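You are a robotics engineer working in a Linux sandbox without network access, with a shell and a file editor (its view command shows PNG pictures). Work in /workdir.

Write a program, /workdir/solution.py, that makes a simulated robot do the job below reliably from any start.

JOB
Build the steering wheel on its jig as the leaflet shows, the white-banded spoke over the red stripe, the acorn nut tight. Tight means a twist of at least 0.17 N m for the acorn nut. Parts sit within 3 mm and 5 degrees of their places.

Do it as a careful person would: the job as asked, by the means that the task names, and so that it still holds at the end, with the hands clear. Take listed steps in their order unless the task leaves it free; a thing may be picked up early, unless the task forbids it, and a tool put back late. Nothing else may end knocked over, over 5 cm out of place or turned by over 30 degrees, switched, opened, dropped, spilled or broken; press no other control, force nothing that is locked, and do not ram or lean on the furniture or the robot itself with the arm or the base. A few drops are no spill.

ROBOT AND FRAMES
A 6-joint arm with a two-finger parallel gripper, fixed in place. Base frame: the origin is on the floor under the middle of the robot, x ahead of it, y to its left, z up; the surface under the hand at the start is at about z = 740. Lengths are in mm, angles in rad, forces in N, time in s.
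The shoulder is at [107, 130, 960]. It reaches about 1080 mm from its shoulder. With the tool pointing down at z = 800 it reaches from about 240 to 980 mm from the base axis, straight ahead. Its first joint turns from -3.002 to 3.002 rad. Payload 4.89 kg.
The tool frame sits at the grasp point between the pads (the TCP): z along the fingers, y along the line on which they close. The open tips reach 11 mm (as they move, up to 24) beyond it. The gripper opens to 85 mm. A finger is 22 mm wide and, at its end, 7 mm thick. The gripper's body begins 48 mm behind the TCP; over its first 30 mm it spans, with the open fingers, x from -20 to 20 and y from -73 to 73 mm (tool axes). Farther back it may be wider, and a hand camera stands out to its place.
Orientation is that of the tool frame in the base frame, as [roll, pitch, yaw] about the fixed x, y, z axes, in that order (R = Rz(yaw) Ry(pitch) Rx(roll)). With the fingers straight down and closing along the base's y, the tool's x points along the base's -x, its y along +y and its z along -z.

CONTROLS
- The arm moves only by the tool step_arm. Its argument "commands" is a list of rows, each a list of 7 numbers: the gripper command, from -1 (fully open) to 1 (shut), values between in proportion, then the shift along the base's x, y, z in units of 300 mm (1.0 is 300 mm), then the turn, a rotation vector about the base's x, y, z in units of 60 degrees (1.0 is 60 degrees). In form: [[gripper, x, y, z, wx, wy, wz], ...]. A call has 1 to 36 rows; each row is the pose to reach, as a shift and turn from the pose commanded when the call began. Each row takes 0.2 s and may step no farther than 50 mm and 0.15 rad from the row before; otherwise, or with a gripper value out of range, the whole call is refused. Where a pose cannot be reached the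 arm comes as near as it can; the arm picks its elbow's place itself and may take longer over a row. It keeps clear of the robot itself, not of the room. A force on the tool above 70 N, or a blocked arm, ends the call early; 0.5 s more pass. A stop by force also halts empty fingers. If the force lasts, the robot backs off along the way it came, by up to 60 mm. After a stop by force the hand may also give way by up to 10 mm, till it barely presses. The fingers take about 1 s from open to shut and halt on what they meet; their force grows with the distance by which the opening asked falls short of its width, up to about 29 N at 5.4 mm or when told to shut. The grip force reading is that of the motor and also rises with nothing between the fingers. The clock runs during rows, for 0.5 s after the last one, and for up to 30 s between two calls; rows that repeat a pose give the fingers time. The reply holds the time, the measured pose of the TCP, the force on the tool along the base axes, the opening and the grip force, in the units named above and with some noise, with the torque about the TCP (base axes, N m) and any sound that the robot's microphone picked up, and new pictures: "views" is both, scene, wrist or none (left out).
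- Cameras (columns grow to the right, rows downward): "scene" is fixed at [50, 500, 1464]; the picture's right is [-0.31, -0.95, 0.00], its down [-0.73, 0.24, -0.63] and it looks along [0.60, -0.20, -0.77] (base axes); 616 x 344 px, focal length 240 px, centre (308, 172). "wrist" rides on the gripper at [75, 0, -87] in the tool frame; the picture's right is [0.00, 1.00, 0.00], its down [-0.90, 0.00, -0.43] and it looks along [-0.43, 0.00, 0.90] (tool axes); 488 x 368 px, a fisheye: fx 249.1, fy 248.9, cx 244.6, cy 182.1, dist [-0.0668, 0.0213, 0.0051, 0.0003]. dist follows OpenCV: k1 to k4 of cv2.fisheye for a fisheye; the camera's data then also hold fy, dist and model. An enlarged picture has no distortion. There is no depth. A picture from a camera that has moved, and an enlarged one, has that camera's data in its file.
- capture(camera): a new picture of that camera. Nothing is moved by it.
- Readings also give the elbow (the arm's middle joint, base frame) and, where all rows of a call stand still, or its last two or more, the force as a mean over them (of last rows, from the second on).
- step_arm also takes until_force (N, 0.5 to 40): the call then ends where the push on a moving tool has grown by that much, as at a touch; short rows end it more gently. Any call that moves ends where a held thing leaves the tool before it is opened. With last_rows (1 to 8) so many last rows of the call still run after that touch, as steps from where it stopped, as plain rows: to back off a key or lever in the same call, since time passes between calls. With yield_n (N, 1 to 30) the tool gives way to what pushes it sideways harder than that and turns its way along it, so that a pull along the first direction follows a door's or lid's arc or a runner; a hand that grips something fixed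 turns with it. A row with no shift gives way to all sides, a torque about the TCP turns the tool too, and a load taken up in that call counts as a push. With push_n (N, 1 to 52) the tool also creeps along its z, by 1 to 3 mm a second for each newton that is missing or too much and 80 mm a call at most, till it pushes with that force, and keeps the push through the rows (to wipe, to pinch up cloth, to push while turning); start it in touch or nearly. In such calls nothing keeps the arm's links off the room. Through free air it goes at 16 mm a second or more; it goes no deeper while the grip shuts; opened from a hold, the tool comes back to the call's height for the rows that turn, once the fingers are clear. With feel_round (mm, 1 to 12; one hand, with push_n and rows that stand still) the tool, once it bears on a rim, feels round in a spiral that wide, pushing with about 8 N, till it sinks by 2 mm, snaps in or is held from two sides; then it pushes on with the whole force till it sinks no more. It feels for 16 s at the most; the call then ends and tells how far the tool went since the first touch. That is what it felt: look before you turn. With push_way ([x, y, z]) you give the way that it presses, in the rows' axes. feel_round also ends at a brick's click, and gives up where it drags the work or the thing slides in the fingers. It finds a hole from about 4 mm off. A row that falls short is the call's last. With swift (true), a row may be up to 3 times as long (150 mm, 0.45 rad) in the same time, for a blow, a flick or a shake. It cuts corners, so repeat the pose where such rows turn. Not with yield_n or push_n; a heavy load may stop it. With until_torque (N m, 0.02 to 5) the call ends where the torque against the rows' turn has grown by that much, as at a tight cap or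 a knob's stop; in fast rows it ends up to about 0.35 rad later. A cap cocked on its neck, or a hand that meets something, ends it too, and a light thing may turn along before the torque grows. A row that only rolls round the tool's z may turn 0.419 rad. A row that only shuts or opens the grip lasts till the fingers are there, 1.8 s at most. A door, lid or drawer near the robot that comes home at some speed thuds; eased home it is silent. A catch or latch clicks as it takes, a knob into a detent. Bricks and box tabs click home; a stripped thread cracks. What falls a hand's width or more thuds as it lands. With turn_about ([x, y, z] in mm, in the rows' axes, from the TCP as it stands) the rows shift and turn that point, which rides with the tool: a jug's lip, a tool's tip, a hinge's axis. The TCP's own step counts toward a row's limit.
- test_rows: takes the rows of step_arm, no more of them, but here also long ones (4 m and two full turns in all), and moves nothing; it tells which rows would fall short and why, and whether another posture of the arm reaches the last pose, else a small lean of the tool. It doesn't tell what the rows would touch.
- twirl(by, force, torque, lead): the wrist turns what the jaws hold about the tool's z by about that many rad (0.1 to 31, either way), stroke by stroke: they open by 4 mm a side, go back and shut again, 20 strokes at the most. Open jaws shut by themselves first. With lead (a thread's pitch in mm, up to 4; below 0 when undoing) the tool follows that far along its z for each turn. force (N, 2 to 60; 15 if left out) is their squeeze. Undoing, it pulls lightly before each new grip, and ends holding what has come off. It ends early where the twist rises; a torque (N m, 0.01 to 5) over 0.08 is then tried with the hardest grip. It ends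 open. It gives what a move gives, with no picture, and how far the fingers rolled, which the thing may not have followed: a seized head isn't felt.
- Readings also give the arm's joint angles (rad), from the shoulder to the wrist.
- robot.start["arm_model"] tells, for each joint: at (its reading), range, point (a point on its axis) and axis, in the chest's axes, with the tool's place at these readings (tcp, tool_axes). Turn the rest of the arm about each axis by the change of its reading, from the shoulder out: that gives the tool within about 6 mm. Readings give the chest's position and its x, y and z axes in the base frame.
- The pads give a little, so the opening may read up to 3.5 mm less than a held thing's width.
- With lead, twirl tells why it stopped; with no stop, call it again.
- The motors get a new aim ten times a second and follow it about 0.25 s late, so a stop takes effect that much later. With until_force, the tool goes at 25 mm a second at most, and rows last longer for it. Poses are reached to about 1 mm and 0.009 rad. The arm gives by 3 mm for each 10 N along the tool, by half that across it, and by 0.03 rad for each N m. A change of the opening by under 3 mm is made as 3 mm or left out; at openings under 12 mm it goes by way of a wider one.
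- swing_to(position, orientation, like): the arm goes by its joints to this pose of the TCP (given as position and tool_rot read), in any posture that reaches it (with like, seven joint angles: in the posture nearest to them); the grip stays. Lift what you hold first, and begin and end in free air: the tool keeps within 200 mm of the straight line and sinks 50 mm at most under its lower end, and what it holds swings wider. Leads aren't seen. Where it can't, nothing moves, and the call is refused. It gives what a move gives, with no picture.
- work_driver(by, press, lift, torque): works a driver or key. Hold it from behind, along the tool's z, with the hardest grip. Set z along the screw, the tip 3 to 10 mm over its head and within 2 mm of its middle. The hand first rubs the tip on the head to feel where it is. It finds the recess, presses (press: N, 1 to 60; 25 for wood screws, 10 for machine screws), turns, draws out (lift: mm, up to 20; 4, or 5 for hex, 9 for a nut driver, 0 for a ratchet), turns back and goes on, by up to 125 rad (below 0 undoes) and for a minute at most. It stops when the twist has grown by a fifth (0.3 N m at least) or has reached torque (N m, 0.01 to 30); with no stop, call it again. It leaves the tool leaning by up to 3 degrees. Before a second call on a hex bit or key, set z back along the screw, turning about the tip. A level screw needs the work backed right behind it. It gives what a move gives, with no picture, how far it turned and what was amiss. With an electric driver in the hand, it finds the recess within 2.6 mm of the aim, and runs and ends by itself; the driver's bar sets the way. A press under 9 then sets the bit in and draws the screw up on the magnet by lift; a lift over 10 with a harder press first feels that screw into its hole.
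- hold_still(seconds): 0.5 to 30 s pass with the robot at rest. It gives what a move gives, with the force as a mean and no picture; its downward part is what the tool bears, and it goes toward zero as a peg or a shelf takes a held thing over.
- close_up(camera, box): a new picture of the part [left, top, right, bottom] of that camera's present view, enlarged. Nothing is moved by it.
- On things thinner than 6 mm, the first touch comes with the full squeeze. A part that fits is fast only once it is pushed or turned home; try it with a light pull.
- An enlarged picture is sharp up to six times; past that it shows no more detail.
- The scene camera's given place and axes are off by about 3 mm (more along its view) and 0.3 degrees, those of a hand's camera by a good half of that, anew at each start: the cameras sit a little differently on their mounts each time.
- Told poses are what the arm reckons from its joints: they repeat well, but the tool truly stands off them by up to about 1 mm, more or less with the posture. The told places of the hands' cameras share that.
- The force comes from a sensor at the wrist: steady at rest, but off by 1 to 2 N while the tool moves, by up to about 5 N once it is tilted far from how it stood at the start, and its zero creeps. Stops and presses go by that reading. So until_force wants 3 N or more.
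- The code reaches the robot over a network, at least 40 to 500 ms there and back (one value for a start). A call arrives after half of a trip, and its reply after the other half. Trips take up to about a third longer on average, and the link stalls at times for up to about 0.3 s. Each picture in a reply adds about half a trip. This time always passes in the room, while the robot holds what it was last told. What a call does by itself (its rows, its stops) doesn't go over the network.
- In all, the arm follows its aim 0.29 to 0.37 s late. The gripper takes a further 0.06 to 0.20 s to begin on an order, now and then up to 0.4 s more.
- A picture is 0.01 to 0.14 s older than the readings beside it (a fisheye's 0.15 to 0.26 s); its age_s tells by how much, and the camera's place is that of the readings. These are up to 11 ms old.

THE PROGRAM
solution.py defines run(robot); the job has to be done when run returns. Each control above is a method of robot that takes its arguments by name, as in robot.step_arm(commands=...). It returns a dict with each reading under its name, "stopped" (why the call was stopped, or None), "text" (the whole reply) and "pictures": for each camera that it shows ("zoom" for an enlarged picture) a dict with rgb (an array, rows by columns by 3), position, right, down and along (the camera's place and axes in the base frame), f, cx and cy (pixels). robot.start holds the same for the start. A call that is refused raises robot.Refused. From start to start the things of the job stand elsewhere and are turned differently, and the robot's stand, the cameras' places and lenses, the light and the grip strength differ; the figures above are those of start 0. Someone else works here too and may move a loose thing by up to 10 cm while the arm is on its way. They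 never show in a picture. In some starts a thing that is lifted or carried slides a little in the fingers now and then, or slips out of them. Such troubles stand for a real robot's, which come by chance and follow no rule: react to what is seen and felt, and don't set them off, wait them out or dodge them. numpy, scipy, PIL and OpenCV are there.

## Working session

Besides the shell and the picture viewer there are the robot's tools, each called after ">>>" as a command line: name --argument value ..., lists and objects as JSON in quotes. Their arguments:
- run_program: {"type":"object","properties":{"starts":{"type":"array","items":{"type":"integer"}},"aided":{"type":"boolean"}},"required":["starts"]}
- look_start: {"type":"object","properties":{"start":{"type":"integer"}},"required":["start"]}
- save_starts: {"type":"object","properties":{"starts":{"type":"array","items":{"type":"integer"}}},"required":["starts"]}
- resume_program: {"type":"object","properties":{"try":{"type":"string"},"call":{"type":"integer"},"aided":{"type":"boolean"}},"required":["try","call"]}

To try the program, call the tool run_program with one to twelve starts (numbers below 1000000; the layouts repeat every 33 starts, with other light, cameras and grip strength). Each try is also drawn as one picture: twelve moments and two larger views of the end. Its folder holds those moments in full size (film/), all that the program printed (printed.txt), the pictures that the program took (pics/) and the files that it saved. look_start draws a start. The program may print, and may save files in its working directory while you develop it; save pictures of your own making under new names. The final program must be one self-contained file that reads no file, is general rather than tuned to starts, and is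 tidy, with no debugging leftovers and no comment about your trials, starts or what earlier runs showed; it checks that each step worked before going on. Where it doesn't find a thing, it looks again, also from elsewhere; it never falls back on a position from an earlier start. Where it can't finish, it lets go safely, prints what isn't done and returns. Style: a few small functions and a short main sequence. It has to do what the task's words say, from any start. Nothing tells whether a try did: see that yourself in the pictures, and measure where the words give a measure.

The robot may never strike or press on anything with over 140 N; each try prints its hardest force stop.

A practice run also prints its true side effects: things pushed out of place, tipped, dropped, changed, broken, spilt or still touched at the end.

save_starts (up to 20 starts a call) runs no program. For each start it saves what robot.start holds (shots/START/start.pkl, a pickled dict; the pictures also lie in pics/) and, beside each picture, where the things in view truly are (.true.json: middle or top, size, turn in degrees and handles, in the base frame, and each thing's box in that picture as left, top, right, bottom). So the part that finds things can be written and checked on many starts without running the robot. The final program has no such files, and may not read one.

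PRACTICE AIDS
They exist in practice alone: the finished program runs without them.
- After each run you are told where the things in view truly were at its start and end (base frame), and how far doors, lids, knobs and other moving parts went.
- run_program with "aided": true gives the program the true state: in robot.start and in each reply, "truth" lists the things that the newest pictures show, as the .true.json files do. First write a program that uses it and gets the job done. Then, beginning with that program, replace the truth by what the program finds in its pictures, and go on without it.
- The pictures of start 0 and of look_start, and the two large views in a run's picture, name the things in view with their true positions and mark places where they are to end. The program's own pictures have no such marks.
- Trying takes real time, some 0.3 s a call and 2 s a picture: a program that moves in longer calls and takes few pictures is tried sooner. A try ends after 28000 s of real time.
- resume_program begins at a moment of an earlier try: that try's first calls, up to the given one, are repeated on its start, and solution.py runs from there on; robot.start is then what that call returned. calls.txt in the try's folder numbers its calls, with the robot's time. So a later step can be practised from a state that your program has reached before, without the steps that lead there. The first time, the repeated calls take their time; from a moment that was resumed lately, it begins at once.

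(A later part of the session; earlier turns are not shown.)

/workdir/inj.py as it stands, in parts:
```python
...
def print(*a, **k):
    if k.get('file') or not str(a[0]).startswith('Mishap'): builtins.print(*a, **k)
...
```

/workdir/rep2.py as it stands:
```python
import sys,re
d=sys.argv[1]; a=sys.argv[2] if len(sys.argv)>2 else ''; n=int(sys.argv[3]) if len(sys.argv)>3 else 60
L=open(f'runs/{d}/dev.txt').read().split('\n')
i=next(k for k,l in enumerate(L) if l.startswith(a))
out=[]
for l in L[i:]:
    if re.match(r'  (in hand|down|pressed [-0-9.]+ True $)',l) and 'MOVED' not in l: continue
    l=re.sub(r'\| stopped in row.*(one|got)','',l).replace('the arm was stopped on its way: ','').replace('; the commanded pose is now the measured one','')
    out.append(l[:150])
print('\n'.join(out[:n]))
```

>>> run_program --starts '[396,398,402,405,407,409,412,415]'

```text
start 396: the program ran to its end; ended at 3105 s after 1301 calls; force stops 0; side effects: none; picture: runs/033_start396/film.png
truly, at the start (base frame, mm): king spoke middle [297.0, 492.0, 749.0], turned 135.0 degrees; wheel spoke middle [348.0, 511.0, 749.0], turned 133.0 degrees; wheel spoke middle [411.0, 340.0, 749.0], turned -111.0 degrees; wheel spoke middle [381.0, 699.0, 749.0], turned 43.0 degrees; wheel spoke middle [533.0, 563.0, 749.0], turned 140.0 degrees; wheel spoke middle [231.0, 427.0, 749.0], turned 155.0 degrees; rim felloe middle [601.0, 76.0, 749.0], turned 13.0 degrees; rim felloe middle [822.0, -156.0, 749.0], turned 44.0 degrees; rim felloe middle [717.0, -36.0, 749.0], turned -14.0 degrees; rim felloe middle [942.0, 142.0, 749.0], turned 159.0 degrees; rim felloe middle [745.0, 122.0, 749.0], turned 32.0 degrees; rim felloe middle [882.0, 1.0, 749.0],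 turned -123.0 degrees; hub plate middle [787.0, 292.0, 748.0], turned 15.0 degrees
truly, at the end (base frame, mm): king spoke middle [656.0, 373.0, 769.0], turned 45.0 degrees; wheel spoke middle [608.0, 197.0, 769.0], turned -75.0 degrees; wheel spoke middle [507.0, 225.0, 769.0], turned -135.0 degrees; wheel spoke middle [683.0, 272.0, 769.0], turned -15.0 degrees; wheel spoke middle [554.0, 400.0, 769.0], turned 105.0 degrees; wheel spoke middle [480.0, 326.0, 769.0], turned 165.0 degrees; rim felloe middle [658.0, 374.0, 778.0], turned 46.0 degrees; rim felloe middle [686.0, 271.0, 778.0], turned -15.0 degrees; rim felloe middle [477.0, 327.0, 778.0], turned 165.0 degrees; rim felloe middle [609.0, 194.0, 778.0], turned -75.0 degrees; rim felloe middle [554.0, 402.0, 778.0], turned 105.0 degrees; rim felloe middle [505.0, 222.0, 778.0], turned -136.0 degrees; hub plate middle [581.0, 298.0, 785.0], turned 18.0 degrees; acorn nut middle [581.0, 299.0, 806.0], turned 16.0 degrees

start 398: the program ran to its end; ended at 1850 s after 818 calls; force stops 0; side effects: none; picture: runs/033_start398/film.png
truly, at the start (base frame, mm): king spoke middle [250.0, 548.0, 749.0], turned -65.0 degrees; wheel spoke middle [327.0, 357.0, 749.0], turned 30.0 degrees; wheel spoke middle [357.0, 754.0, 749.0], turned -144.0 degrees; wheel spoke middle [455.0, 532.0, 749.0], turned -148.0 degrees; wheel spoke middle [231.0, 454.0, 749.0], turned -36.0 degrees; wheel spoke middle [457.0, 729.0, 749.0], turned -117.0 degrees; rim felloe middle [481.0, 140.0, 749.0], turned 33.0 degrees; rim felloe middle [736.0, -70.0, 749.0], turned 45.0 degrees; rim felloe middle [648.0, 162.0, 749.0], turned 82.0 degrees; rim felloe middle [747.0, 40.0, 749.0], turned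 -152.0 degrees; rim felloe middle [703.0, 436.0, 749.0], turned -110.0 degrees; rim felloe middle [895.0, 10.0, 749.0], turned -133.0 degrees; hub plate middle [841.0, 178.0, 748.0], turned 146.0 degrees; acorn nut middle [704.0, -123.0, 753.0], turned 36.0 degrees
truly, at the end (base frame, mm): king spoke middle [620.0, 408.0, 769.0], turned 45.0 degrees; wheel spoke middle [445.0, 361.0, 769.0], turned 165.0 degrees; wheel spoke middle [648.0, 307.0, 769.0], turned -15.0 degrees; wheel spoke middle [519.0, 435.0, 769.0], turned 105.0 degrees; wheel spoke middle [471.0, 260.0, 769.0], turned -135.0 degrees; wheel spoke middle [574.0, 232.0, 769.0], turned -75.0 degrees; rim felloe middle [622.0, 410.0, 778.0], turned 45.0 degrees; rim felloe middle [470.0, 257.0, 778.0], turned -135.0 degrees; rim felloe middle [650.0, 306.0, 778.0], turned -15.0 degrees; rim felloe middle [443.0, 362.0, 778.0], turned 165.0 degrees; rim felloe middle [518.0, 438.0, 778.0], turned 104.0 degrees; rim felloe middle [574.0, 230.0, 778.0], turned -75.0 degrees; hub plate middle [546.0, 334.0, 785.0], turned -142.0 degrees; acorn nut middle [546.0, 334.0, 806.0], turned 146.0 degrees

start 402: the program ran to its end; ended at 25 s after 12 calls; force stops 0; side effects: none; picture: runs/033_start402/film.png
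truly, at the start (base frame, mm): king spoke middle [719.0, 453.0, 749.0], turned -24.0 degrees; wheel spoke middle [447.0, 410.0, 749.0], turned 129.0 degrees; wheel spoke middle [238.0, 342.0, 749.0], turned -50.0 degrees; wheel spoke middle [536.0, 522.0, 749.0], turned -119.0 degrees; wheel spoke middle [306.0, 341.0, 749.0], turned 135.0 degrees; wheel spoke middle [330.0, 427.0, 749.0], turned 130.0 degrees; rim felloe middle [641.0, 39.0, 749.0], turned 51.0 degrees; rim felloe middle [1036.0, -199.0, 749.0], turned -163.0 degrees; rim felloe middle [805.0, 36.0, 749.0], turned 49.0 degrees; rim felloe middle [858.0, -143.0, 749.0], turned 48.0 degrees; rim felloe middle [879.0, 120.0, 749.0], turned 143.0 degrees; rim felloe middle [941.0, -73.0, 749.0], turned 35.0 degrees; hub plate middle [847.0, 256.0, 748.0], turned 36.0 degrees
truly, at the end (base frame, mm): king spoke middle [719.0, 453.0, 749.0], turned -24.0 degrees; wheel spoke middle [447.0, 410.0, 749.0], turned 129.0 degrees; wheel spoke middle [238.0, 342.0, 749.0], turned -50.0 degrees; wheel spoke middle [536.0, 522.0, 749.0], turned -119.0 degrees; wheel spoke middle [306.0, 341.0, 749.0], turned 135.0 degrees; wheel spoke middle [330.0, 427.0, 749.0], turned 130.0 degrees; rim felloe middle [641.0, 39.0, 749.0], turned 51.0 degrees; rim felloe middle [1036.0, -199.0, 749.0], turned -163.0 degrees; rim felloe middle [805.0, 36.0, 749.0], turned 49.0 degrees; rim felloe middle [858.0, -143.0, 749.0], turned 48.0 degrees; rim felloe middle [879.0, 120.0, 749.0], turned 143.0 degrees; rim felloe middle [941.0, -73.0, 749.0], turned 35.0 degrees; hub plate middle [847.0, 256.0, 748.0], turned 36.0 degrees
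Not done: the whole wheel (the jig was not found).

start 405: the program ran to its end; ended at 1891 s after 850 calls; force stops 0; side effects: none; picture: runs/033_start405/film.png
truly, at the start (base frame, mm): king spoke middle [346.0, 292.0, 749.0], turned 137.0 degrees; wheel spoke middle [365.0, 442.0, 749.0], turned 136.0 degrees; wheel spoke middle [444.0, 576.0, 749.0], turned -94.0 degrees; wheel spoke middle [604.0, 374.0, 749.0], turned -33.0 degrees; wheel spoke middle [390.0, 102.0, 749.0], turned -65.0 degrees; wheel spoke middle [233.0, 306.0, 749.0], turned 136.0 degrees; rim felloe middle [911.0, 69.0, 749.0], turned -85.0 degrees; rim felloe middle [823.0, -327.0, 749.0], turned 11.0 degrees; rim felloe middle [595.0, -42.0, 749.0], turned 118.0 degrees; rim felloe middle [745.0, -176.0, 749.0], turned 28.0 degrees; rim felloe middle [701.0, -65.0, 749.0], turned -48.0 degrees; rim felloe middle [915.0, -150.0, 749.0], turned -4.0 degrees; hub plate middle [779.0, 158.0, 748.0], turned 25.0 degrees; acorn nut middle [796.0, -55.0, 753.0], turned -60.0 degrees; leaflet middle [771.0, 467.0, 873.0], turned -50.0 degrees
truly, at the end (base frame, mm): king spoke middle [656.0, 232.0, 769.0], turned 45.0 degrees; wheel spoke middle [480.0, 184.0, 769.0], turned 165.0 degrees; wheel spoke middle [682.0, 131.0, 769.0], turned -15.0 degrees; wheel spoke middle [507.0, 83.0, 769.0], turned -135.0 degrees; wheel spoke middle [555.0, 258.0, 769.0], turned 105.0 degrees; wheel spoke middle [608.0, 56.0, 769.0], turned -75.0 degrees; rim felloe middle [477.0, 185.0, 778.0], turned 165.0 degrees; rim felloe middle [609.0, 54.0, 778.0], turned -76.0 degrees; rim felloe middle [554.0, 261.0, 778.0], turned 105.0 degrees; rim felloe middle [505.0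, 81.0, 778.0], turned -135.0 degrees; rim felloe middle [658.0, 233.0, 778.0], turned 45.0 degrees; rim felloe middle [685.0, 130.0, 778.0], turned -15.0 degrees; hub plate middle [581.0, 157.0, 785.0], turned 27.0 degrees; acorn nut middle [581.0, 157.0, 806.0], turned -162.0 degrees

start 407: the program ran to its end; ended at 2303 s after 1088 calls; force stops 0; side effects: none; picture: runs/033_start407/film.png
truly, at the start (base frame, mm): king spoke middle [288.0, 507.0, 749.0], turned 135.0 degrees; wheel spoke middle [330.0, 571.0, 749.0], turned 116.0 degrees; wheel spoke middle [457.0, 432.0, 749.0], turned -119.0 degrees; wheel spoke middle [535.0, 565.0, 749.0], turned -39.0 degrees; wheel spoke middle [268.0, 458.0, 749.0], turned 132.0 degrees; wheel spoke middle [241.0, 394.0, 749.0], turned 123.0 degrees; rim felloe middle [852.0, 239.0, 749.0], turned -132.0 degrees; rim felloe middle [795.0, -156.0, 749.0], turned 60.0 degrees; rim felloe middle [668.0, 32.0, 749.0], turned 134.0 degrees; rim felloe middle [847.0, -53.0, 749.0], turned 57.0 degrees; rim felloe middle [419.0, 223.0, 749.0], turned -141.0 degrees; rim felloe middle [923.0, 37.0, 749.0], turned 42.0 degrees; hub plate middle [746.0, 189.0, 748.0], turned -163.0 degrees; acorn nut middle [664.0, 116.0, 753.0], turned 145.0 degrees
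truly, at the end (base frame, mm): king spoke middle [656.0, 373.0, 769.0], turned 45.0 degrees; wheel spoke middle [480.0, 326.0, 769.0], turned 165.0 degrees; wheel spoke middle [683.0, 271.0, 769.0], turned -15.0 degrees; wheel spoke middle [554.0, 400.0, 769.0], turned 105.0 degrees; wheel spoke middle [609.0, 197.0, 769.0], turned -75.0 degrees; wheel spoke middle [507.0, 224.0, 769.0], turned -135.0 degrees; rim felloe middle [657.0, 375.0, 778.0], turned 45.0 degrees; rim felloe middle [684.0, 270.0, 778.0], turned -15.0 degrees; rim felloe middle [553.0, 402.0, 778.0], turned 105.0 degrees; rim felloe middle [610.0, 194.0, 778.0], turned -75.0 degrees; rim felloe middle [478.0, 327.0, 778.0], turned 165.0 degrees; rim felloe middle [505.0, 223.0, 778.0], turned -134.0 degrees; hub plate middle [581.0, 298.0, 786.0], turned 81.0 degrees; acorn nut middle [650.0, 252.0, 764.0], turned -34.0 degrees; leaflet middle [898.0, 442.0, 873.0], turned -35.0 degrees
Not done: acorn nut (the acorn nut is not in the fingers).

start 409: the program ran to its end; ended at 2679 s after 1164 calls; force stops 0; side effects: none; picture: runs/033_start409/film.png
truly, at the start (base frame, mm): king spoke middle [331.0, 530.0, 749.0], turned 138.0 degrees; wheel spoke middle [361.0, 561.0, 749.0], turned 137.0 degrees; wheel spoke middle [461.0, 535.0, 749.0], turned 128.0 degrees; wheel spoke middle [565.0, 599.0, 749.0], turned 140.0 degrees; wheel spoke middle [372.0, 320.0, 749.0], turned -68.0 degrees; wheel spoke middle [263.0, 507.0, 749.0], turned 151.0 degrees; rim felloe middle [691.0, 28.0, 749.0], turned 70.0 degrees; rim felloe middle [799.0, -81.0, 749.0], turned 44.0 degrees; rim felloe middle [574.0, 137.0, 749.0], turned 54.0 degrees; rim felloe middle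 [906.0, -77.0, 749.0], turned -121.0 degrees; rim felloe middle [804.0, 304.0, 749.0], turned 168.0 degrees; rim felloe middle [896.0, 53.0, 749.0], turned 47.0 degrees; hub plate middle [1048.0, 289.0, 748.0], turned -161.0 degrees; acorn nut middle [925.0, 138.0, 753.0], turned 9.0 degrees
truly, at the end (base frame, mm): king spoke middle [690.0, 407.0, 769.0], turned 45.0 degrees; wheel spoke middle [516.0, 360.0, 769.0], turned 165.0 degrees; wheel spoke middle [590.0, 435.0, 769.0], turned 105.0 degrees; wheel spoke middle [718.0, 307.0, 769.0], turned -15.0 degrees; wheel spoke middle [542.0, 260.0, 769.0], turned -135.0 degrees; wheel spoke middle [644.0, 232.0, 769.0], turned -75.0 degrees; rim felloe middle [513.0, 362.0, 778.0], turned 164.0 degrees; rim felloe middle [644.0, 229.0, 778.0], turned -75.0 degrees; rim felloe middle [693.0, 410.0, 778.0], turned 45.0 degrees; rim felloe middle [721.0, 306.0, 778.0], turned -15.0 degrees; rim felloe middle [589.0, 437.0, 778.0], turned 105.0 degrees; rim felloe middle [540.0, 258.0, 778.0], turned -135.0 degrees; hub plate middle [617.0, 334.0, 785.0], turned 40.0 degrees; acorn nut middle [617.0, 334.0, 806.0], turned 142.0 degrees

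start 412: the program ran to its end; ended at 1652 s after 757 calls; force stops 0; side effects: none; picture: runs/033_start412/film.png
truly, at the start (base frame, mm): king spoke middle [267.0, 507.0, 749.0], turned -50.0 degrees; wheel spoke middle [275.0, 364.0, 749.0], turned 171.0 degrees; wheel spoke middle [504.0, 634.0, 749.0], turned 154.0 degrees; wheel spoke middle [706.0, 408.0, 749.0], turned 142.0 degrees; wheel spoke middle [477.0, 499.0, 749.0], turned -74.0 degrees; wheel spoke middle [362.0, 258.0, 749.0], turned -131.0 degrees; rim felloe middle [628.0, -76.0, 749.0], turned -81.0 degrees; rim felloe middle [870.0, -207.0, 749.0], turned 102.0 degrees; rim felloe middle [676.0, 32.0, 749.0], turned 49.0 degrees; rim felloe middle [1011.0, 30.0, 749.0], turned -38.0 degrees; rim felloe middle [753.0, 103.0, 749.0], turned 69.0 degrees; rim felloe middle [812.0, -65.0, 749.0], turned 7.0 degrees; hub plate middle [812.0, 223.0, 748.0], turned 85.0 degrees; acorn nut middle [869.0, 129.0, 753.0], turned 39.0 degrees
truly, at the end (base frame, mm): king spoke middle [655.0, 303.0, 769.0], turned 45.0 degrees; wheel spoke middle [608.0, 127.0, 769.0], turned -75.0 degrees; wheel spoke middle [683.0, 201.0, 769.0], turned -15.0 degrees; wheel spoke middle [507.0, 154.0, 769.0], turned -135.0 degrees; wheel spoke middle [481.0, 255.0, 769.0], turned 165.0 degrees; wheel spoke middle [554.0, 329.0, 769.0], turned 105.0 degrees; rim felloe middle [553.0, 332.0, 778.0], turned 105.0 degrees; rim felloe middle [610.0, 123.0, 778.0], turned -75.0 degrees; rim felloe middle [478.0, 256.0, 778.0], turned 165.0 degrees; rim felloe middle [685.0, 200.0, 778.0], turned -15.0 degrees; rim felloe middle [657.0, 304.0, 778.0], turned 45.0 degrees; rim felloe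 middle [506.0, 152.0, 778.0], turned -135.0 degrees; hub plate middle [581.0, 228.0, 785.0], turned 78.0 degrees; acorn nut middle [581.0, 228.0, 806.0], turned -167.0 degrees

start 415: the program ran to its end; ended at 2439 s after 975 calls; force stops 0; side effects: none; picture: runs/033_start415/film.png
truly, at the start (base frame, mm): king spoke middle [343.0, 585.0, 749.0], turned 137.0 degrees; wheel spoke middle [611.0, 661.0, 749.0], turned -36.0 degrees; wheel spoke middle [530.0, 538.0, 749.0], turned -147.0 degrees; wheel spoke middle [461.0, 676.0, 749.0], turned 136.0 degrees; wheel spoke middle [244.0, 497.0, 749.0], turned 147.0 degrees; wheel spoke middle [338.0, 682.0, 749.0], turned 138.0 degrees; rim felloe middle [664.0, 119.0, 749.0], turned 38.0 degrees; rim felloe middle [854.0, 31.0, 749.0], turned 36.0 degrees; rim felloe middle [727.0, 187.0, 749.0], turned 47.0 degrees; rim felloe middle [1002.0, 258.0, 749.0], turned -42.0 degrees; rim felloe middle [832.0, 238.0, 749.0], turned 34.0 degrees; rim felloe middle [1019.0, 69.0, 749.0], turned -134.0 degrees; hub plate middle [903.0, 322.0, 748.0], turned 66.0 degrees; acorn nut middle [806.0, 481.0, 753.0], turned -55.0 degrees
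truly, at the end (base frame, mm): king spoke middle [691.0, 479.0, 769.0], turned 45.0 degrees; wheel spoke middle [590.0, 505.0, 769.0], turned 105.0 degrees; wheel spoke middle [718.0, 377.0, 769.0], turned -15.0 degrees; wheel spoke middle [515.0, 432.0, 769.0], turned 165.0 degrees; wheel spoke middle [643.0, 304.0, 769.0], turned -75.0 degrees; wheel spoke middle [542.0, 330.0, 769.0], turned -135.0 degrees; rim felloe middle [588.0, 508.0, 778.0], turned 104.0 degrees; rim felloe middle [541.0, 329.0, 778.0], turned -135.0 degrees; rim felloe middle [513.0, 433.0, 778.0], turned 165.0 degrees; rim felloe middle [644.0, 301.0, 778.0], turned -75.0 degrees; rim felloe middle [692.0, 480.0, 778.0], turned 45.0 degrees; rim felloe middle [721.0, 377.0, 778.0], turned -15.0 degrees; hub plate middle [616.0, 405.0, 785.0], turned 132.0 degrees; acorn nut middle [617.0, 405.0, 806.0], turned -33.0 degrees
```

```bash
cd /workdir; ls runs/033_start402/pics; cat runs/033_start402/calls.txt; python - <<'E'
import cv2,glob,numpy as np
fs=sorted(glob.glob('/workdir/runs/033_start402/pics/*.png')); ims=[]
for f in fs:
    im=cv2.imread(f); im=cv2.resize(im,(488,368)) if im.shape[1]!=488 else im; cv2.putText(im,f.split('/')[-1],(5,15),0,.5,(0,255,255)); ims.append(im)
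while len(ims)%3: ims.append(ims[0]*0)
cv2.imwrite('/workdir/m.png',np.vstack([np.hstack(ims[i:i+3]) for i in range(0,len(ims),3)]))
E
```

```text
000_scene.json
000_scene.png
000_wrist.json
000_wrist.png
002_wrist.json
002_wrist.png
005_wrist.json
005_wrist.png
007_wrist.json
007_wrist.png
010_wrist.json
010_wrist.png
012_wrist.json
012_wrist.png
015_wrist.json
015_wrist.png
1 3.6 s step_arm
2 3.8 s capture
3 9.7 s step_arm
4 10.0 s capture
5 13.4 s step_arm
6 13.7 s capture
7 17.2 s step_arm
8 17.4 s capture
9 20.8 s step_arm
10 21.1 s capture
11 24.5 s step_arm
12 24.8 s capture
```

View /workdir/m.png

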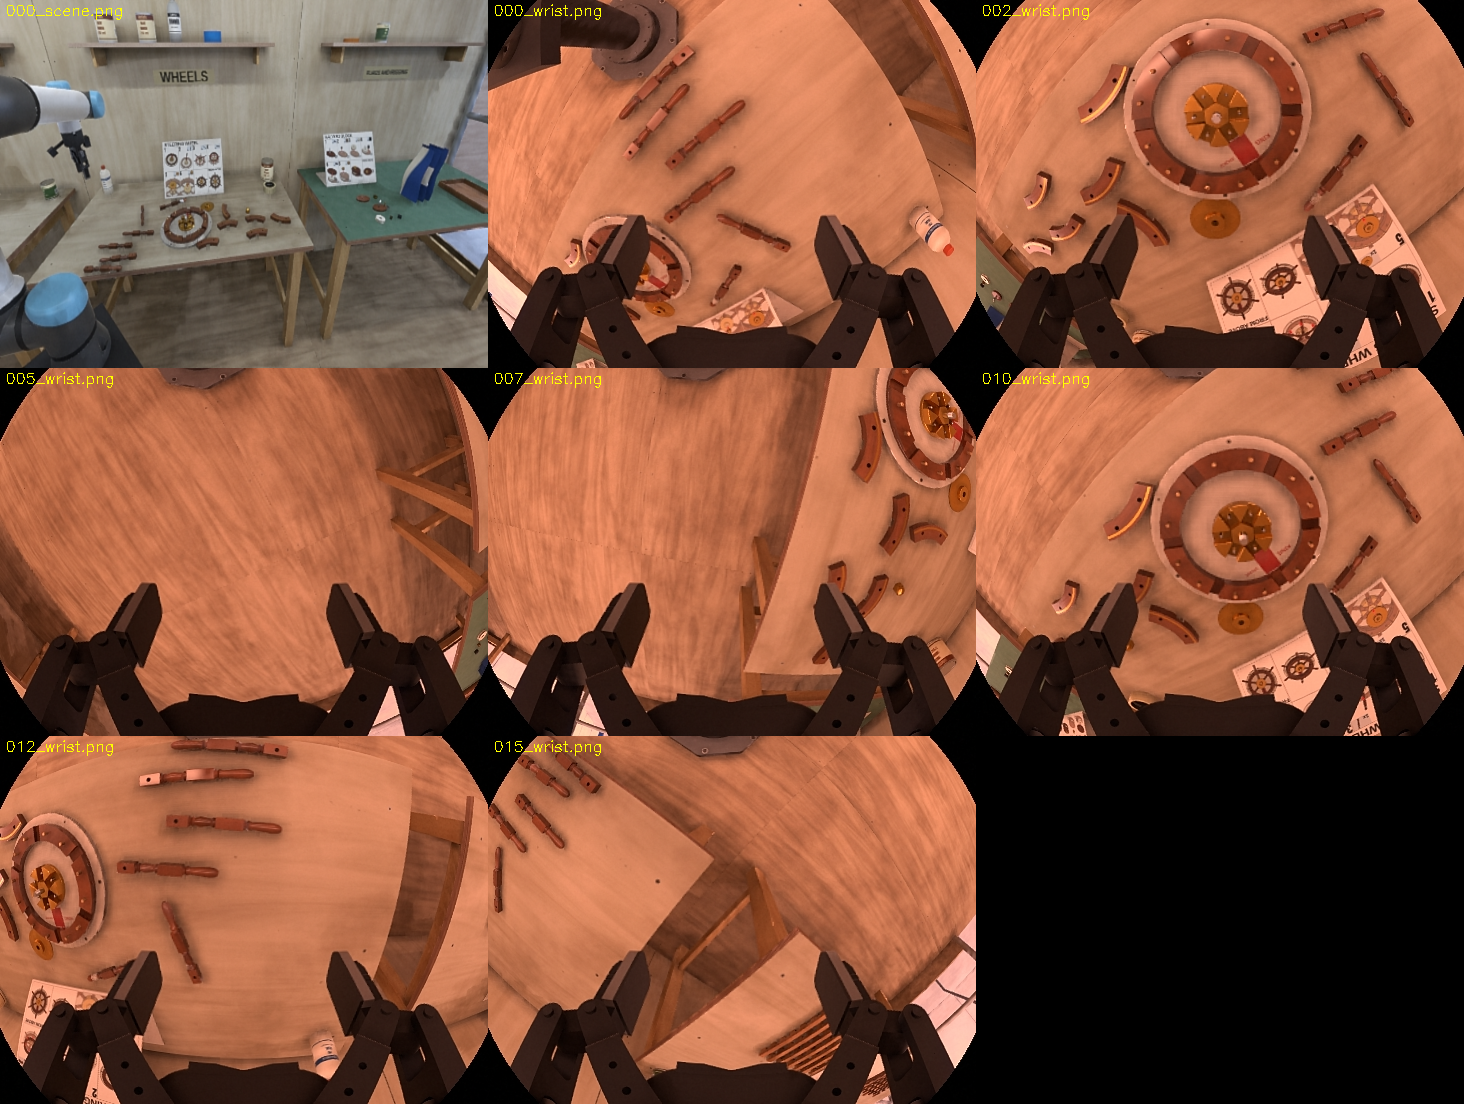

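>>> save_starts --starts '[660,661,662,663,664,665,666,667,668,669,670,671,672,673,674,675,676,677,678,679]'

```text
shots/660: start.pkl, pics/000_scene.true.json, pics/000_wrist.true.json
shots/661: start.pkl, pics/000_scene.true.json, pics/000_wrist.true.json
shots/662: start.pkl, pics/000_scene.true.json, pics/000_wrist.true.json
shots/663: start.pkl, pics/000_scene.true.json, pics/000_wrist.true.json
shots/664: start.pkl, pics/000_scene.true.json, pics/000_wrist.true.json
shots/665: start.pkl, pics/000_scene.true.json, pics/000_wrist.true.json
shots/666: start.pkl, pics/000_scene.true.json, pics/000_wrist.true.json
shots/667: start.pkl, pics/000_scene.true.json, pics/000_wrist.true.json
shots/668: start.pkl, pics/000_scene.true.json, pics/000_wrist.true.json
shots/669: start.pkl, pics/000_scene.true.json, pics/000_wrist.true.json
shots/670: start.pkl, pics/000_scene.true.json, pics/000_wrist.true.json
shots/671: start.pkl, pics/000_scene.true.json, pics/000_wrist.true.json
shots/672: start.pkl, pics/000_scene.true.json, pics/000_wrist.true.json
shots/673: start.pkl, pics/000_scene.true.json, pics/000_wrist.true.json
shots/674: start.pkl, pics/000_scene.true.json, pics/000_wrist.true.json
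shots/675: start.pkl, pics/000_scene.true.json, pics/000_wrist.true.json
shots/676: start.pkl, pics/000_scene.true.json, pics/000_wrist.true.json
shots/677: start.pkl, pics/000_scene.true.json, pics/000_wrist.true.json
shots/678: start.pkl, pics/000_scene.true.json, pics/000_wrist.true.json
shots/679: start.pkl, pics/000_scene.true.json, pics/000_wrist.true.json
```

```bash
cd /workdir; ls shots | tr '\n' ' '; python rep2.py 033_start407 'acorn nut' 70 | grep -v "pressed\|COUNT" | cut -c1-120 | head -40
```

```text
0 1 10 11 12 13 14 15 16 17 18 19 2 3 4 5 6 660 661 662 663 664 665 666 667 668 669 670 671 672 673 674 675 676 677 678 679 7 8 9 acorn nut 1551.2
 approach acorn nut (-71 -186 -16d) insert [-0. -0. 25.] 42 seen 0.81 9.00 
 approach acorn nut (-71 -186 -20d) insert [-0. -0. 25.] 42 seen 0.95 9.00 
  gripped 23.9 1.8 [0.3, 0.3, 0.7] 1563.9 
  TROUBLE INJ | None (-1 0 151d) 105 1569.1
  STRAY look [(0.84, 'acorn nut', '(12 -82 0d)')] 1586.4
  STRAY acorn nut (0 -76 -90d) 12 GAP 
  gripped 0.0 23.4 [0.3, 0.4, 0.4] 1615.7 SHORT
  TROUBLE the acorn nut is not in the fingers | None (0 -76 90d) 61 1615.7
  STRAY look [(0.83, 'acorn nut', '(12 -82 0d)')] 1632.1
  STRAY acorn nut (0 -76 -90d) 12 GAP 
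  gripped 0.0 22.6 [0.2, 0.8, -0.2] 1661.0 SHORT
  TROUBLE the acorn nut is not in the fingers | None (-1 -76 90d) 61 1661.0
  STRAY look [(0.86, 'acorn nut', '(12 -82 0d)')] 1677.2
  STRAY acorn nut (0 -76 -90d) 12 GAP 
  gripped 0.0 22.8 [0.3, 0.3, 0.3] 1706.4 SHORT
  TROUBLE the acorn nut is not in the fingers | None (0 -77 90d) 61 1706.4
  STRAY look [(0.83, 'acorn nut', '(12 -82 0d)')] 1722.6
  STRAY acorn nut (0 -76 -90d) 12 GAP 
  gripped 0.0 22.8 [0.5, 0.3, -0.1] 1751.9 SHORT
  TROUBLE the acorn nut is not in the fingers | None (1 -75 90d) 62 1751.9
  STRAY look [(0.85, 'acorn nut', '(12 -82 0d)')] 1768.3
  STRAY acorn nut (0 -76 -90d) 12 GAP 
  gripped 0.0 22.9 [0.1, 0.5, 0.4] 1797.6 SHORT
  TROUBLE the acorn nut is not in the fingers | None (0 -76 90d) 62 1797.6
  STRAY look [(0.82, 'acorn nut', '(12 -82 0d)')] 1813.9
  STRAY acorn nut (0 -76 -90d) 12 GAP 
  gripped 0.0 22.9 [0.3, 0.6, 0.0] 1843.0 SHORT
  TROUBLE the acorn nut is not in the fingers | None (0 -76 90d) 62 1843.0
  STRAY look [(0.83, 'acorn nut', '(12 -80 0d)')] 1859.3
  STRAY acorn nut (0 -76 -90d) 12 GAP 
  gripped 0.0 22.7 [-0.2, 0.4, -0.1] 1888.3 SHORT
  TROUBLE the acorn nut is not in the fingers | None (0 -76 90d) 62 1888.3
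  STRAY look [(0.81, 'acorn nut', '(14 -80 0d)')] 1904.5
  STRAY acorn nut (0 -76 -90d) 12 GAP 
  gripped 0.0 23.1 [-0.1, 0.4, -0.2] 1933.8 SHORT
  TROUBLE the acorn nut is not in the fingers | None (0 -76 90d) 62 1933.8
  STRAY look [(0.87, 'acorn nut', '(12 -82 0d)')] 1949.8
  STRAY acorn nut (0 -76 -90d) 12 GAP 
  gripped 0.0 22.7 [0.3, -0.1, 0.5] 1978.8 SHORT
```

>>> save_starts --starts '[693,694,695,696,697,698,699,700,701,702,703,704,705,706,707,708,709,710,711,712]'

```text
shots/693: start.pkl, pics/000_scene.true.json, pics/000_wrist.true.json
shots/694: start.pkl, pics/000_scene.true.json, pics/000_wrist.true.json
shots/695: start.pkl, pics/000_scene.true.json, pics/000_wrist.true.json
shots/696: start.pkl, pics/000_scene.true.json, pics/000_wrist.true.json
shots/697: start.pkl, pics/000_scene.true.json, pics/000_wrist.true.json
shots/698: start.pkl, pics/000_scene.true.json, pics/000_wrist.true.json
shots/699: start.pkl, pics/000_scene.true.json, pics/000_wrist.true.json
shots/700: start.pkl, pics/000_scene.true.json, pics/000_wrist.true.json
shots/701: start.pkl, pics/000_scene.true.json, pics/000_wrist.true.json
shots/702: start.pkl, pics/000_scene.true.json, pics/000_wrist.true.json
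shots/703: start.pkl, pics/000_scene.true.json, pics/000_wrist.true.json
shots/704: start.pkl, pics/000_scene.true.json, pics/000_wrist.true.json
shots/705: start.pkl, pics/000_scene.true.json, pics/000_wrist.true.json
shots/706: start.pkl, pics/000_scene.true.json, pics/000_wrist.true.json
shots/707: start.pkl, pics/000_scene.true.json, pics/000_wrist.true.json
shots/708: start.pkl, pics/000_scene.true.json, pics/000_wrist.true.json
shots/709: start.pkl, pics/000_scene.true.json, pics/000_wrist.true.json
shots/710: start.pkl, pics/000_scene.true.json, pics/000_wrist.true.json
shots/711: start.pkl, pics/000_scene.true.json, pics/000_wrist.true.json
shots/712: start.pkl, pics/000_scene.true.json, pics/000_wrist.true.json
```

>>> save_starts --starts '[726,727,728,729,730,731,732,733,734,735,736,737,738,739,740,741,742,743,744,745]'

```text
shots/726: start.pkl, pics/000_scene.true.json, pics/000_wrist.true.json
shots/727: start.pkl, pics/000_scene.true.json, pics/000_wrist.true.json
shots/728: start.pkl, pics/000_scene.true.json, pics/000_wrist.true.json
shots/729: start.pkl, pics/000_scene.true.json, pics/000_wrist.true.json
shots/730: start.pkl, pics/000_scene.true.json, pics/000_wrist.true.json
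shots/731: start.pkl, pics/000_scene.true.json, pics/000_wrist.true.json
shots/732: start.pkl, pics/000_scene.true.json, pics/000_wrist.true.json
shots/733: start.pkl, pics/000_scene.true.json, pics/000_wrist.true.json
shots/734: start.pkl, pics/000_scene.true.json, pics/000_wrist.true.json
shots/735: start.pkl, pics/000_scene.true.json, pics/000_wrist.true.json
shots/736: start.pkl, pics/000_scene.true.json, pics/000_wrist.true.json
shots/737: start.pkl, pics/000_scene.true.json, pics/000_wrist.true.json
shots/738: start.pkl, pics/000_scene.true.json, pics/000_wrist.true.json
shots/739: start.pkl, pics/000_scene.true.json, pics/000_wrist.true.json
shots/740: start.pkl, pics/000_scene.true.json, pics/000_wrist.true.json
shots/741: start.pkl, pics/000_scene.true.json, pics/000_wrist.true.json
shots/742: start.pkl, pics/000_scene.true.json, pics/000_wrist.true.json
shots/743: start.pkl, pics/000_scene.true.json, pics/000_wrist.true.json
shots/744: start.pkl, pics/000_scene.true.json, pics/000_wrist.true.json
shots/745: start.pkl, pics/000_scene.true.json, pics/000_wrist.true.json
```

>>> save_starts --starts '[759,760,761,762,763,764,765,766,767,768,769,770,771,772,773,774,775,776,777,778]'

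```text
shots/759: start.pkl, pics/000_scene.true.json, pics/000_wrist.true.json
shots/760: start.pkl, pics/000_scene.true.json, pics/000_wrist.true.json
shots/761: start.pkl, pics/000_scene.true.json, pics/000_wrist.true.json
shots/762: start.pkl, pics/000_scene.true.json, pics/000_wrist.true.json
shots/763: start.pkl, pics/000_scene.true.json, pics/000_wrist.true.json
shots/764: start.pkl, pics/000_scene.true.json, pics/000_wrist.true.json
shots/765: start.pkl, pics/000_scene.true.json, pics/000_wrist.true.json
shots/766: start.pkl, pics/000_scene.true.json, pics/000_wrist.true.json
shots/767: start.pkl, pics/000_scene.true.json, pics/000_wrist.true.json
shots/768: start.pkl, pics/000_scene.true.json, pics/000_wrist.true.json
shots/769: start.pkl, pics/000_scene.true.json, pics/000_wrist.true.json
shots/770: start.pkl, pics/000_scene.true.json, pics/000_wrist.true.json
shots/771: start.pkl, pics/000_scene.true.json, pics/000_wrist.true.json
shots/772: start.pkl, pics/000_scene.true.json, pics/000_wrist.true.json
shots/773: start.pkl, pics/000_scene.true.json, pics/000_wrist.true.json
shots/774: start.pkl, pics/000_scene.true.json, pics/000_wrist.true.json
shots/775: start.pkl, pics/000_scene.true.json, pics/000_wrist.true.json
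shots/776: start.pkl, pics/000_scene.true.json, pics/000_wrist.true.json
shots/777: start.pkl, pics/000_scene.true.json, pics/000_wrist.true.json
shots/778: start.pkl, pics/000_scene.true.json, pics/000_wrist.true.json
```

>>> save_starts --starts '[792,793,794,795,796,797,798,799,800,801,802,803,804,805,806,807,808,809,810,811]'

```text
shots/792: start.pkl, pics/000_scene.true.json, pics/000_wrist.true.json
shots/793: start.pkl, pics/000_scene.true.json, pics/000_wrist.true.json
shots/794: start.pkl, pics/000_scene.true.json, pics/000_wrist.true.json
shots/795: start.pkl, pics/000_scene.true.json, pics/000_wrist.true.json
shots/796: start.pkl, pics/000_scene.true.json, pics/000_wrist.true.json
shots/797: start.pkl, pics/000_scene.true.json, pics/000_wrist.true.json
shots/798: start.pkl, pics/000_scene.true.json, pics/000_wrist.true.json
shots/799: start.pkl, pics/000_scene.true.json, pics/000_wrist.true.json
shots/800: start.pkl, pics/000_scene.true.json, pics/000_wrist.true.json
shots/801: start.pkl, pics/000_scene.true.json, pics/000_wrist.true.json
shots/802: start.pkl, pics/000_scene.true.json, pics/000_wrist.true.json
shots/803: start.pkl, pics/000_scene.true.json, pics/000_wrist.true.json
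shots/804: start.pkl, pics/000_scene.true.json, pics/000_wrist.true.json
shots/805: start.pkl, pics/000_scene.true.json, pics/000_wrist.true.json
shots/806: start.pkl, pics/000_scene.true.json, pics/000_wrist.true.json
shots/807: start.pkl, pics/000_scene.true.json, pics/000_wrist.true.json
shots/808: start.pkl, pics/000_scene.true.json, pics/000_wrist.true.json
shots/809: start.pkl, pics/000_scene.true.json, pics/000_wrist.true.json
shots/810: start.pkl, pics/000_scene.true.json, pics/000_wrist.true.json
shots/811: start.pkl, pics/000_scene.true.json, pics/000_wrist.true.json
```

>>> save_starts --starts '[825,826,827,828,829,830,831,832,833,834,835,836,837,838,839,840,841,842,843,844]'

```text
shots/825: start.pkl, pics/000_scene.true.json, pics/000_wrist.true.json
shots/826: start.pkl, pics/000_scene.true.json, pics/000_wrist.true.json
shots/827: start.pkl, pics/000_scene.true.json, pics/000_wrist.true.json
shots/828: start.pkl, pics/000_scene.true.json, pics/000_wrist.true.json
shots/829: start.pkl, pics/000_scene.true.json, pics/000_wrist.true.json
shots/830: start.pkl, pics/000_scene.true.json, pics/000_wrist.true.json
shots/831: start.pkl, pics/000_scene.true.json, pics/000_wrist.true.json
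shots/832: start.pkl, pics/000_scene.true.json, pics/000_wrist.true.json
shots/833: start.pkl, pics/000_scene.true.json, pics/000_wrist.true.json
shots/834: start.pkl, pics/000_scene.true.json, pics/000_wrist.true.json
shots/835: start.pkl, pics/000_scene.true.json, pics/000_wrist.true.json
shots/836: start.pkl, pics/000_scene.true.json, pics/000_wrist.true.json
shots/837: start.pkl, pics/000_scene.true.json, pics/000_wrist.true.json
shots/838: start.pkl, pics/000_scene.true.json, pics/000_wrist.true.json
shots/839: start.pkl, pics/000_scene.true.json, pics/000_wrist.true.json
shots/840: start.pkl, pics/000_scene.true.json, pics/000_wrist.true.json
shots/841: start.pkl, pics/000_scene.true.json, pics/000_wrist.true.json
shots/842: start.pkl, pics/000_scene.true.json, pics/000_wrist.true.json
shots/843: start.pkl, pics/000_scene.true.json, pics/000_wrist.true.json
shots/844: start.pkl, pics/000_scene.true.json, pics/000_wrist.true.json
```

```bash
cd /workdir && cat > sheet.py <<'E'
import cv2,glob,numpy as np,sys
ss=[s for s in sorted(int(d[6:]) for d in glob.glob('shots/*')) if s>=int(sys.argv[1])]
ims=[]
for s in ss:
    im=cv2.resize(cv2.imread(f'shots/{s}/pics/000_wrist.png'),(146,110),interpolation=cv2.INTER_AREA); cv2.putText(im,str(s),(2,12),0,.45,(0,255,255)); ims.append(im)
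while len(ims)%12: ims.append(ims[0]*0)
cv2.imwrite('m.png',np.vstack([np.hstack(ims[i:i+12]) for i in range(0,len(ims),12)]))
E
python sheet.py 600
```

```text
(no output)
```

View /workdir/m.png

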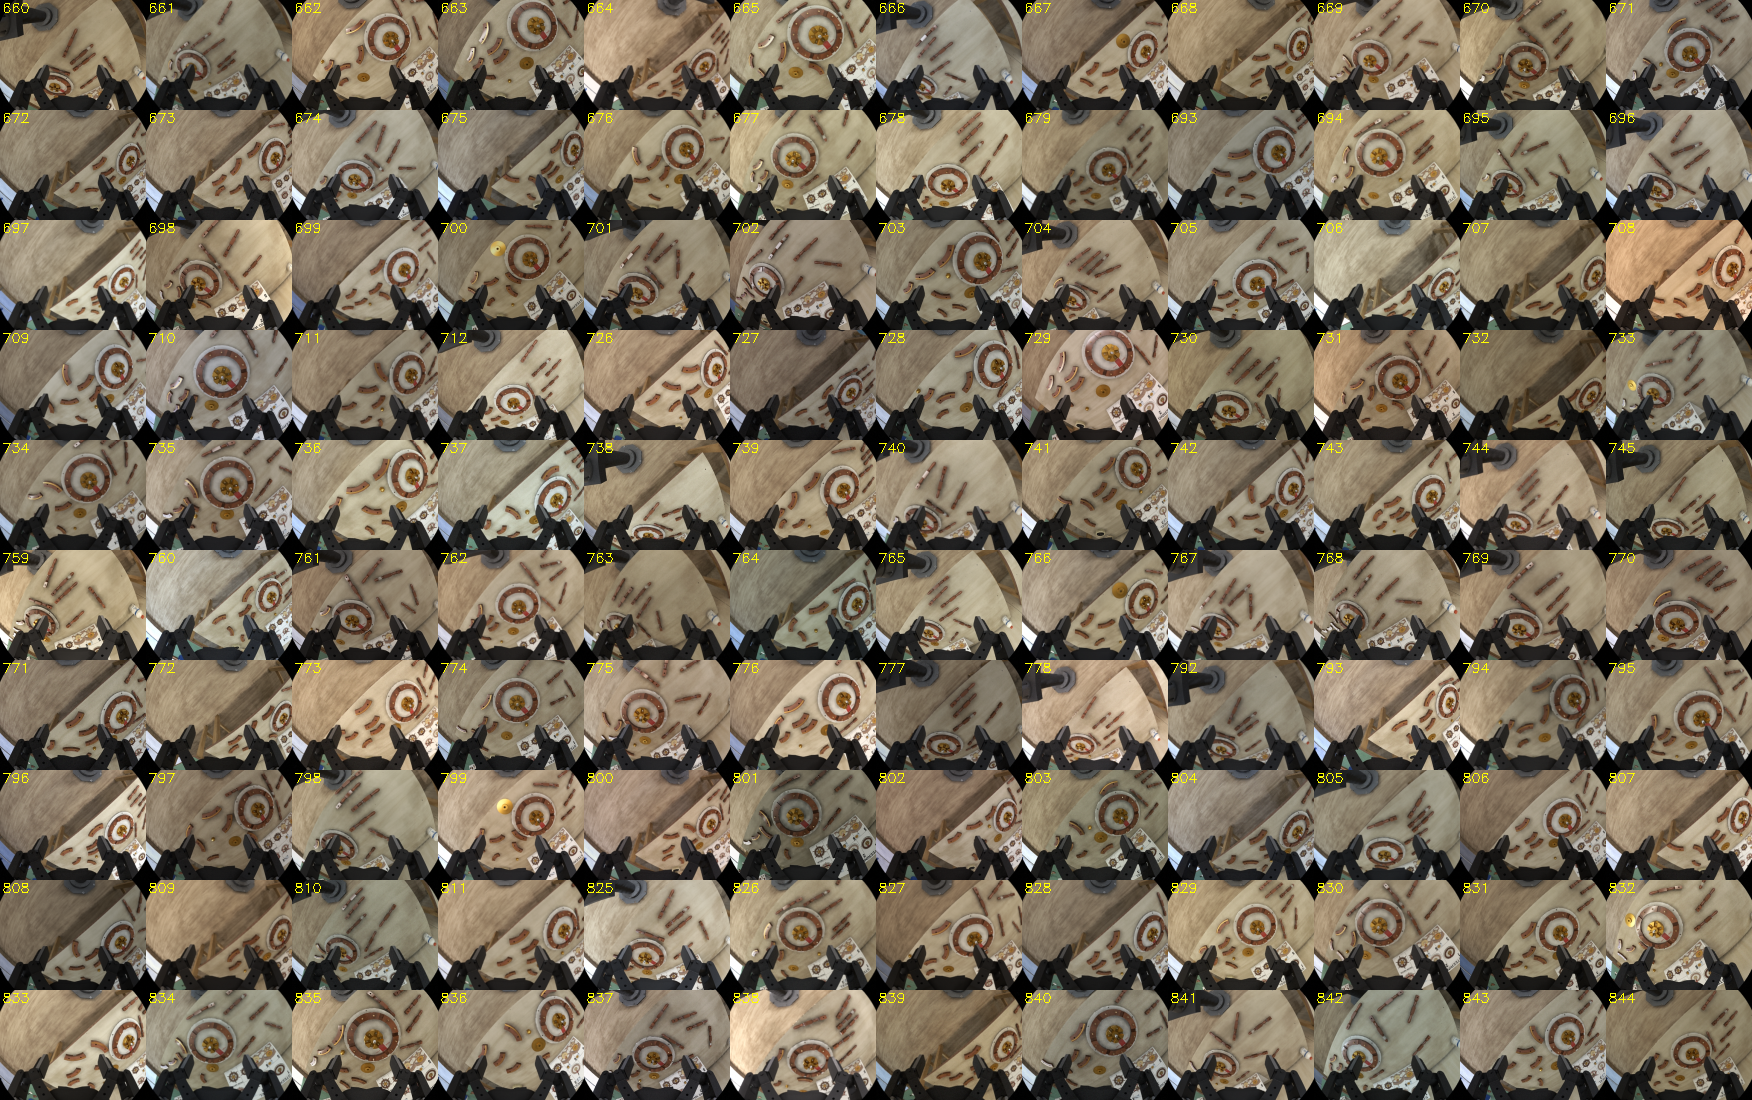

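```bash
cd /workdir && cat > t_cast.py <<'E'
import cv2,glob,numpy as np
R=[]
fs=[(d[6:],f'{d}/pics/000_wrist.png') for d in glob.glob('shots/*')]
seen=set(f[0] for f in fs)
for d in sorted(glob.glob('runs/0*')):
    s=d.split('start')[1]
    if s not in seen: seen.add(s); fs.append((s,f'{d}/pics/000_wrist.png'))
for s,f in fs:
    im=cv2.imread(f)
    if im is None: continue
    im=im[:,:,::-1].astype(np.float32); m=np.percentile(im.reshape(-1,3),60,axis=0); g=im.mean(2)
    c=g[20:200,120:370]; noise=np.median(np.abs(cv2.Laplacian(c,cv2.CV_32F)))/m.mean()*100
    e=lambda s_: np.percentile(np.hypot(cv2.Sobel(cv2.GaussianBlur(g,(0,0),s_),cv2.CV_32F,1,0),cv2.Sobel(cv2.GaussianBlur(g,(0,0),s_),cv2.CV_32F,0,1))[200:330,60:430],99)
    R.append((int(s),m.mean(),np.log(m[0]/m[1]),np.log(m[1]/m[2]),(im.max(2)>250).mean()*100,noise,e(.5)/e(2),*m))
R=np.array(R); print(len(R),np.median(R,0).round(2))
for k,n in enumerate(['bright','r/g','g/b','clip%','noise','sharp'],1):
    o=R[np.argsort(R[:,k])]; print(n,'low',[(int(r[0]),round(float(r[k]),2)) for r in o[:5]],'high',[(int(r[0]),round(float(r[k]),2)) for r in o[::-1][:6]])
E
python t_cast.py
```

```text
166 [7.0950e+02 1.2967e+02 1.0000e-01 1.9000e-01 0.0000e+00 2.4100e+00
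 2.0000e+00 1.4500e+02 1.3300e+02 1.1000e+02]
bright low [(808, 99.33), (732, 100.0), (801, 102.33), (777, 102.67), (727, 103.67)] high [(409, 166.67), (838, 166.0), (825, 162.67), (778, 162.0), (240, 160.0), (760, 159.67)]
r/g low [(8, 0.0), (842, 0.0), (275, 0.01), (834, 0.03), (764, 0.03)] high [(402, 0.51), (708, 0.22), (240, 0.18), (802, 0.18), (827, 0.18), (345, 0.16)]
g/b low [(336, 0.07), (710, 0.08), (8, 0.1), (275, 0.11), (666, 0.12)] high [(402, 0.38), (708, 0.3), (4, 0.27), (732, 0.27), (730, 0.26), (412, 0.26)]
clip% low [(661, 0.0), (694, 0.0), (730, 0.0), (827, 0.0), (844, 0.0)] high [(838, 3.81), (708, 2.08), (240, 2.0), (793, 1.7), (402, 1.69), (675, 1.69)]
noise low [(767, 1.14), (809, 1.36), (396, 1.36), (697, 1.38), (811, 1.41)] high [(663, 4.68), (840, 4.41), (771, 4.38), (774, 4.31), (803, 4.23), (727, 4.18)]
sharp low [(794, 1.61), (834, 1.64), (809, 1.65), (398, 1.65), (679, 1.65)] high [(759, 2.41), (14, 2.4), (745, 2.35), (801, 2.35), (336, 2.34), (402, 2.32)]
```

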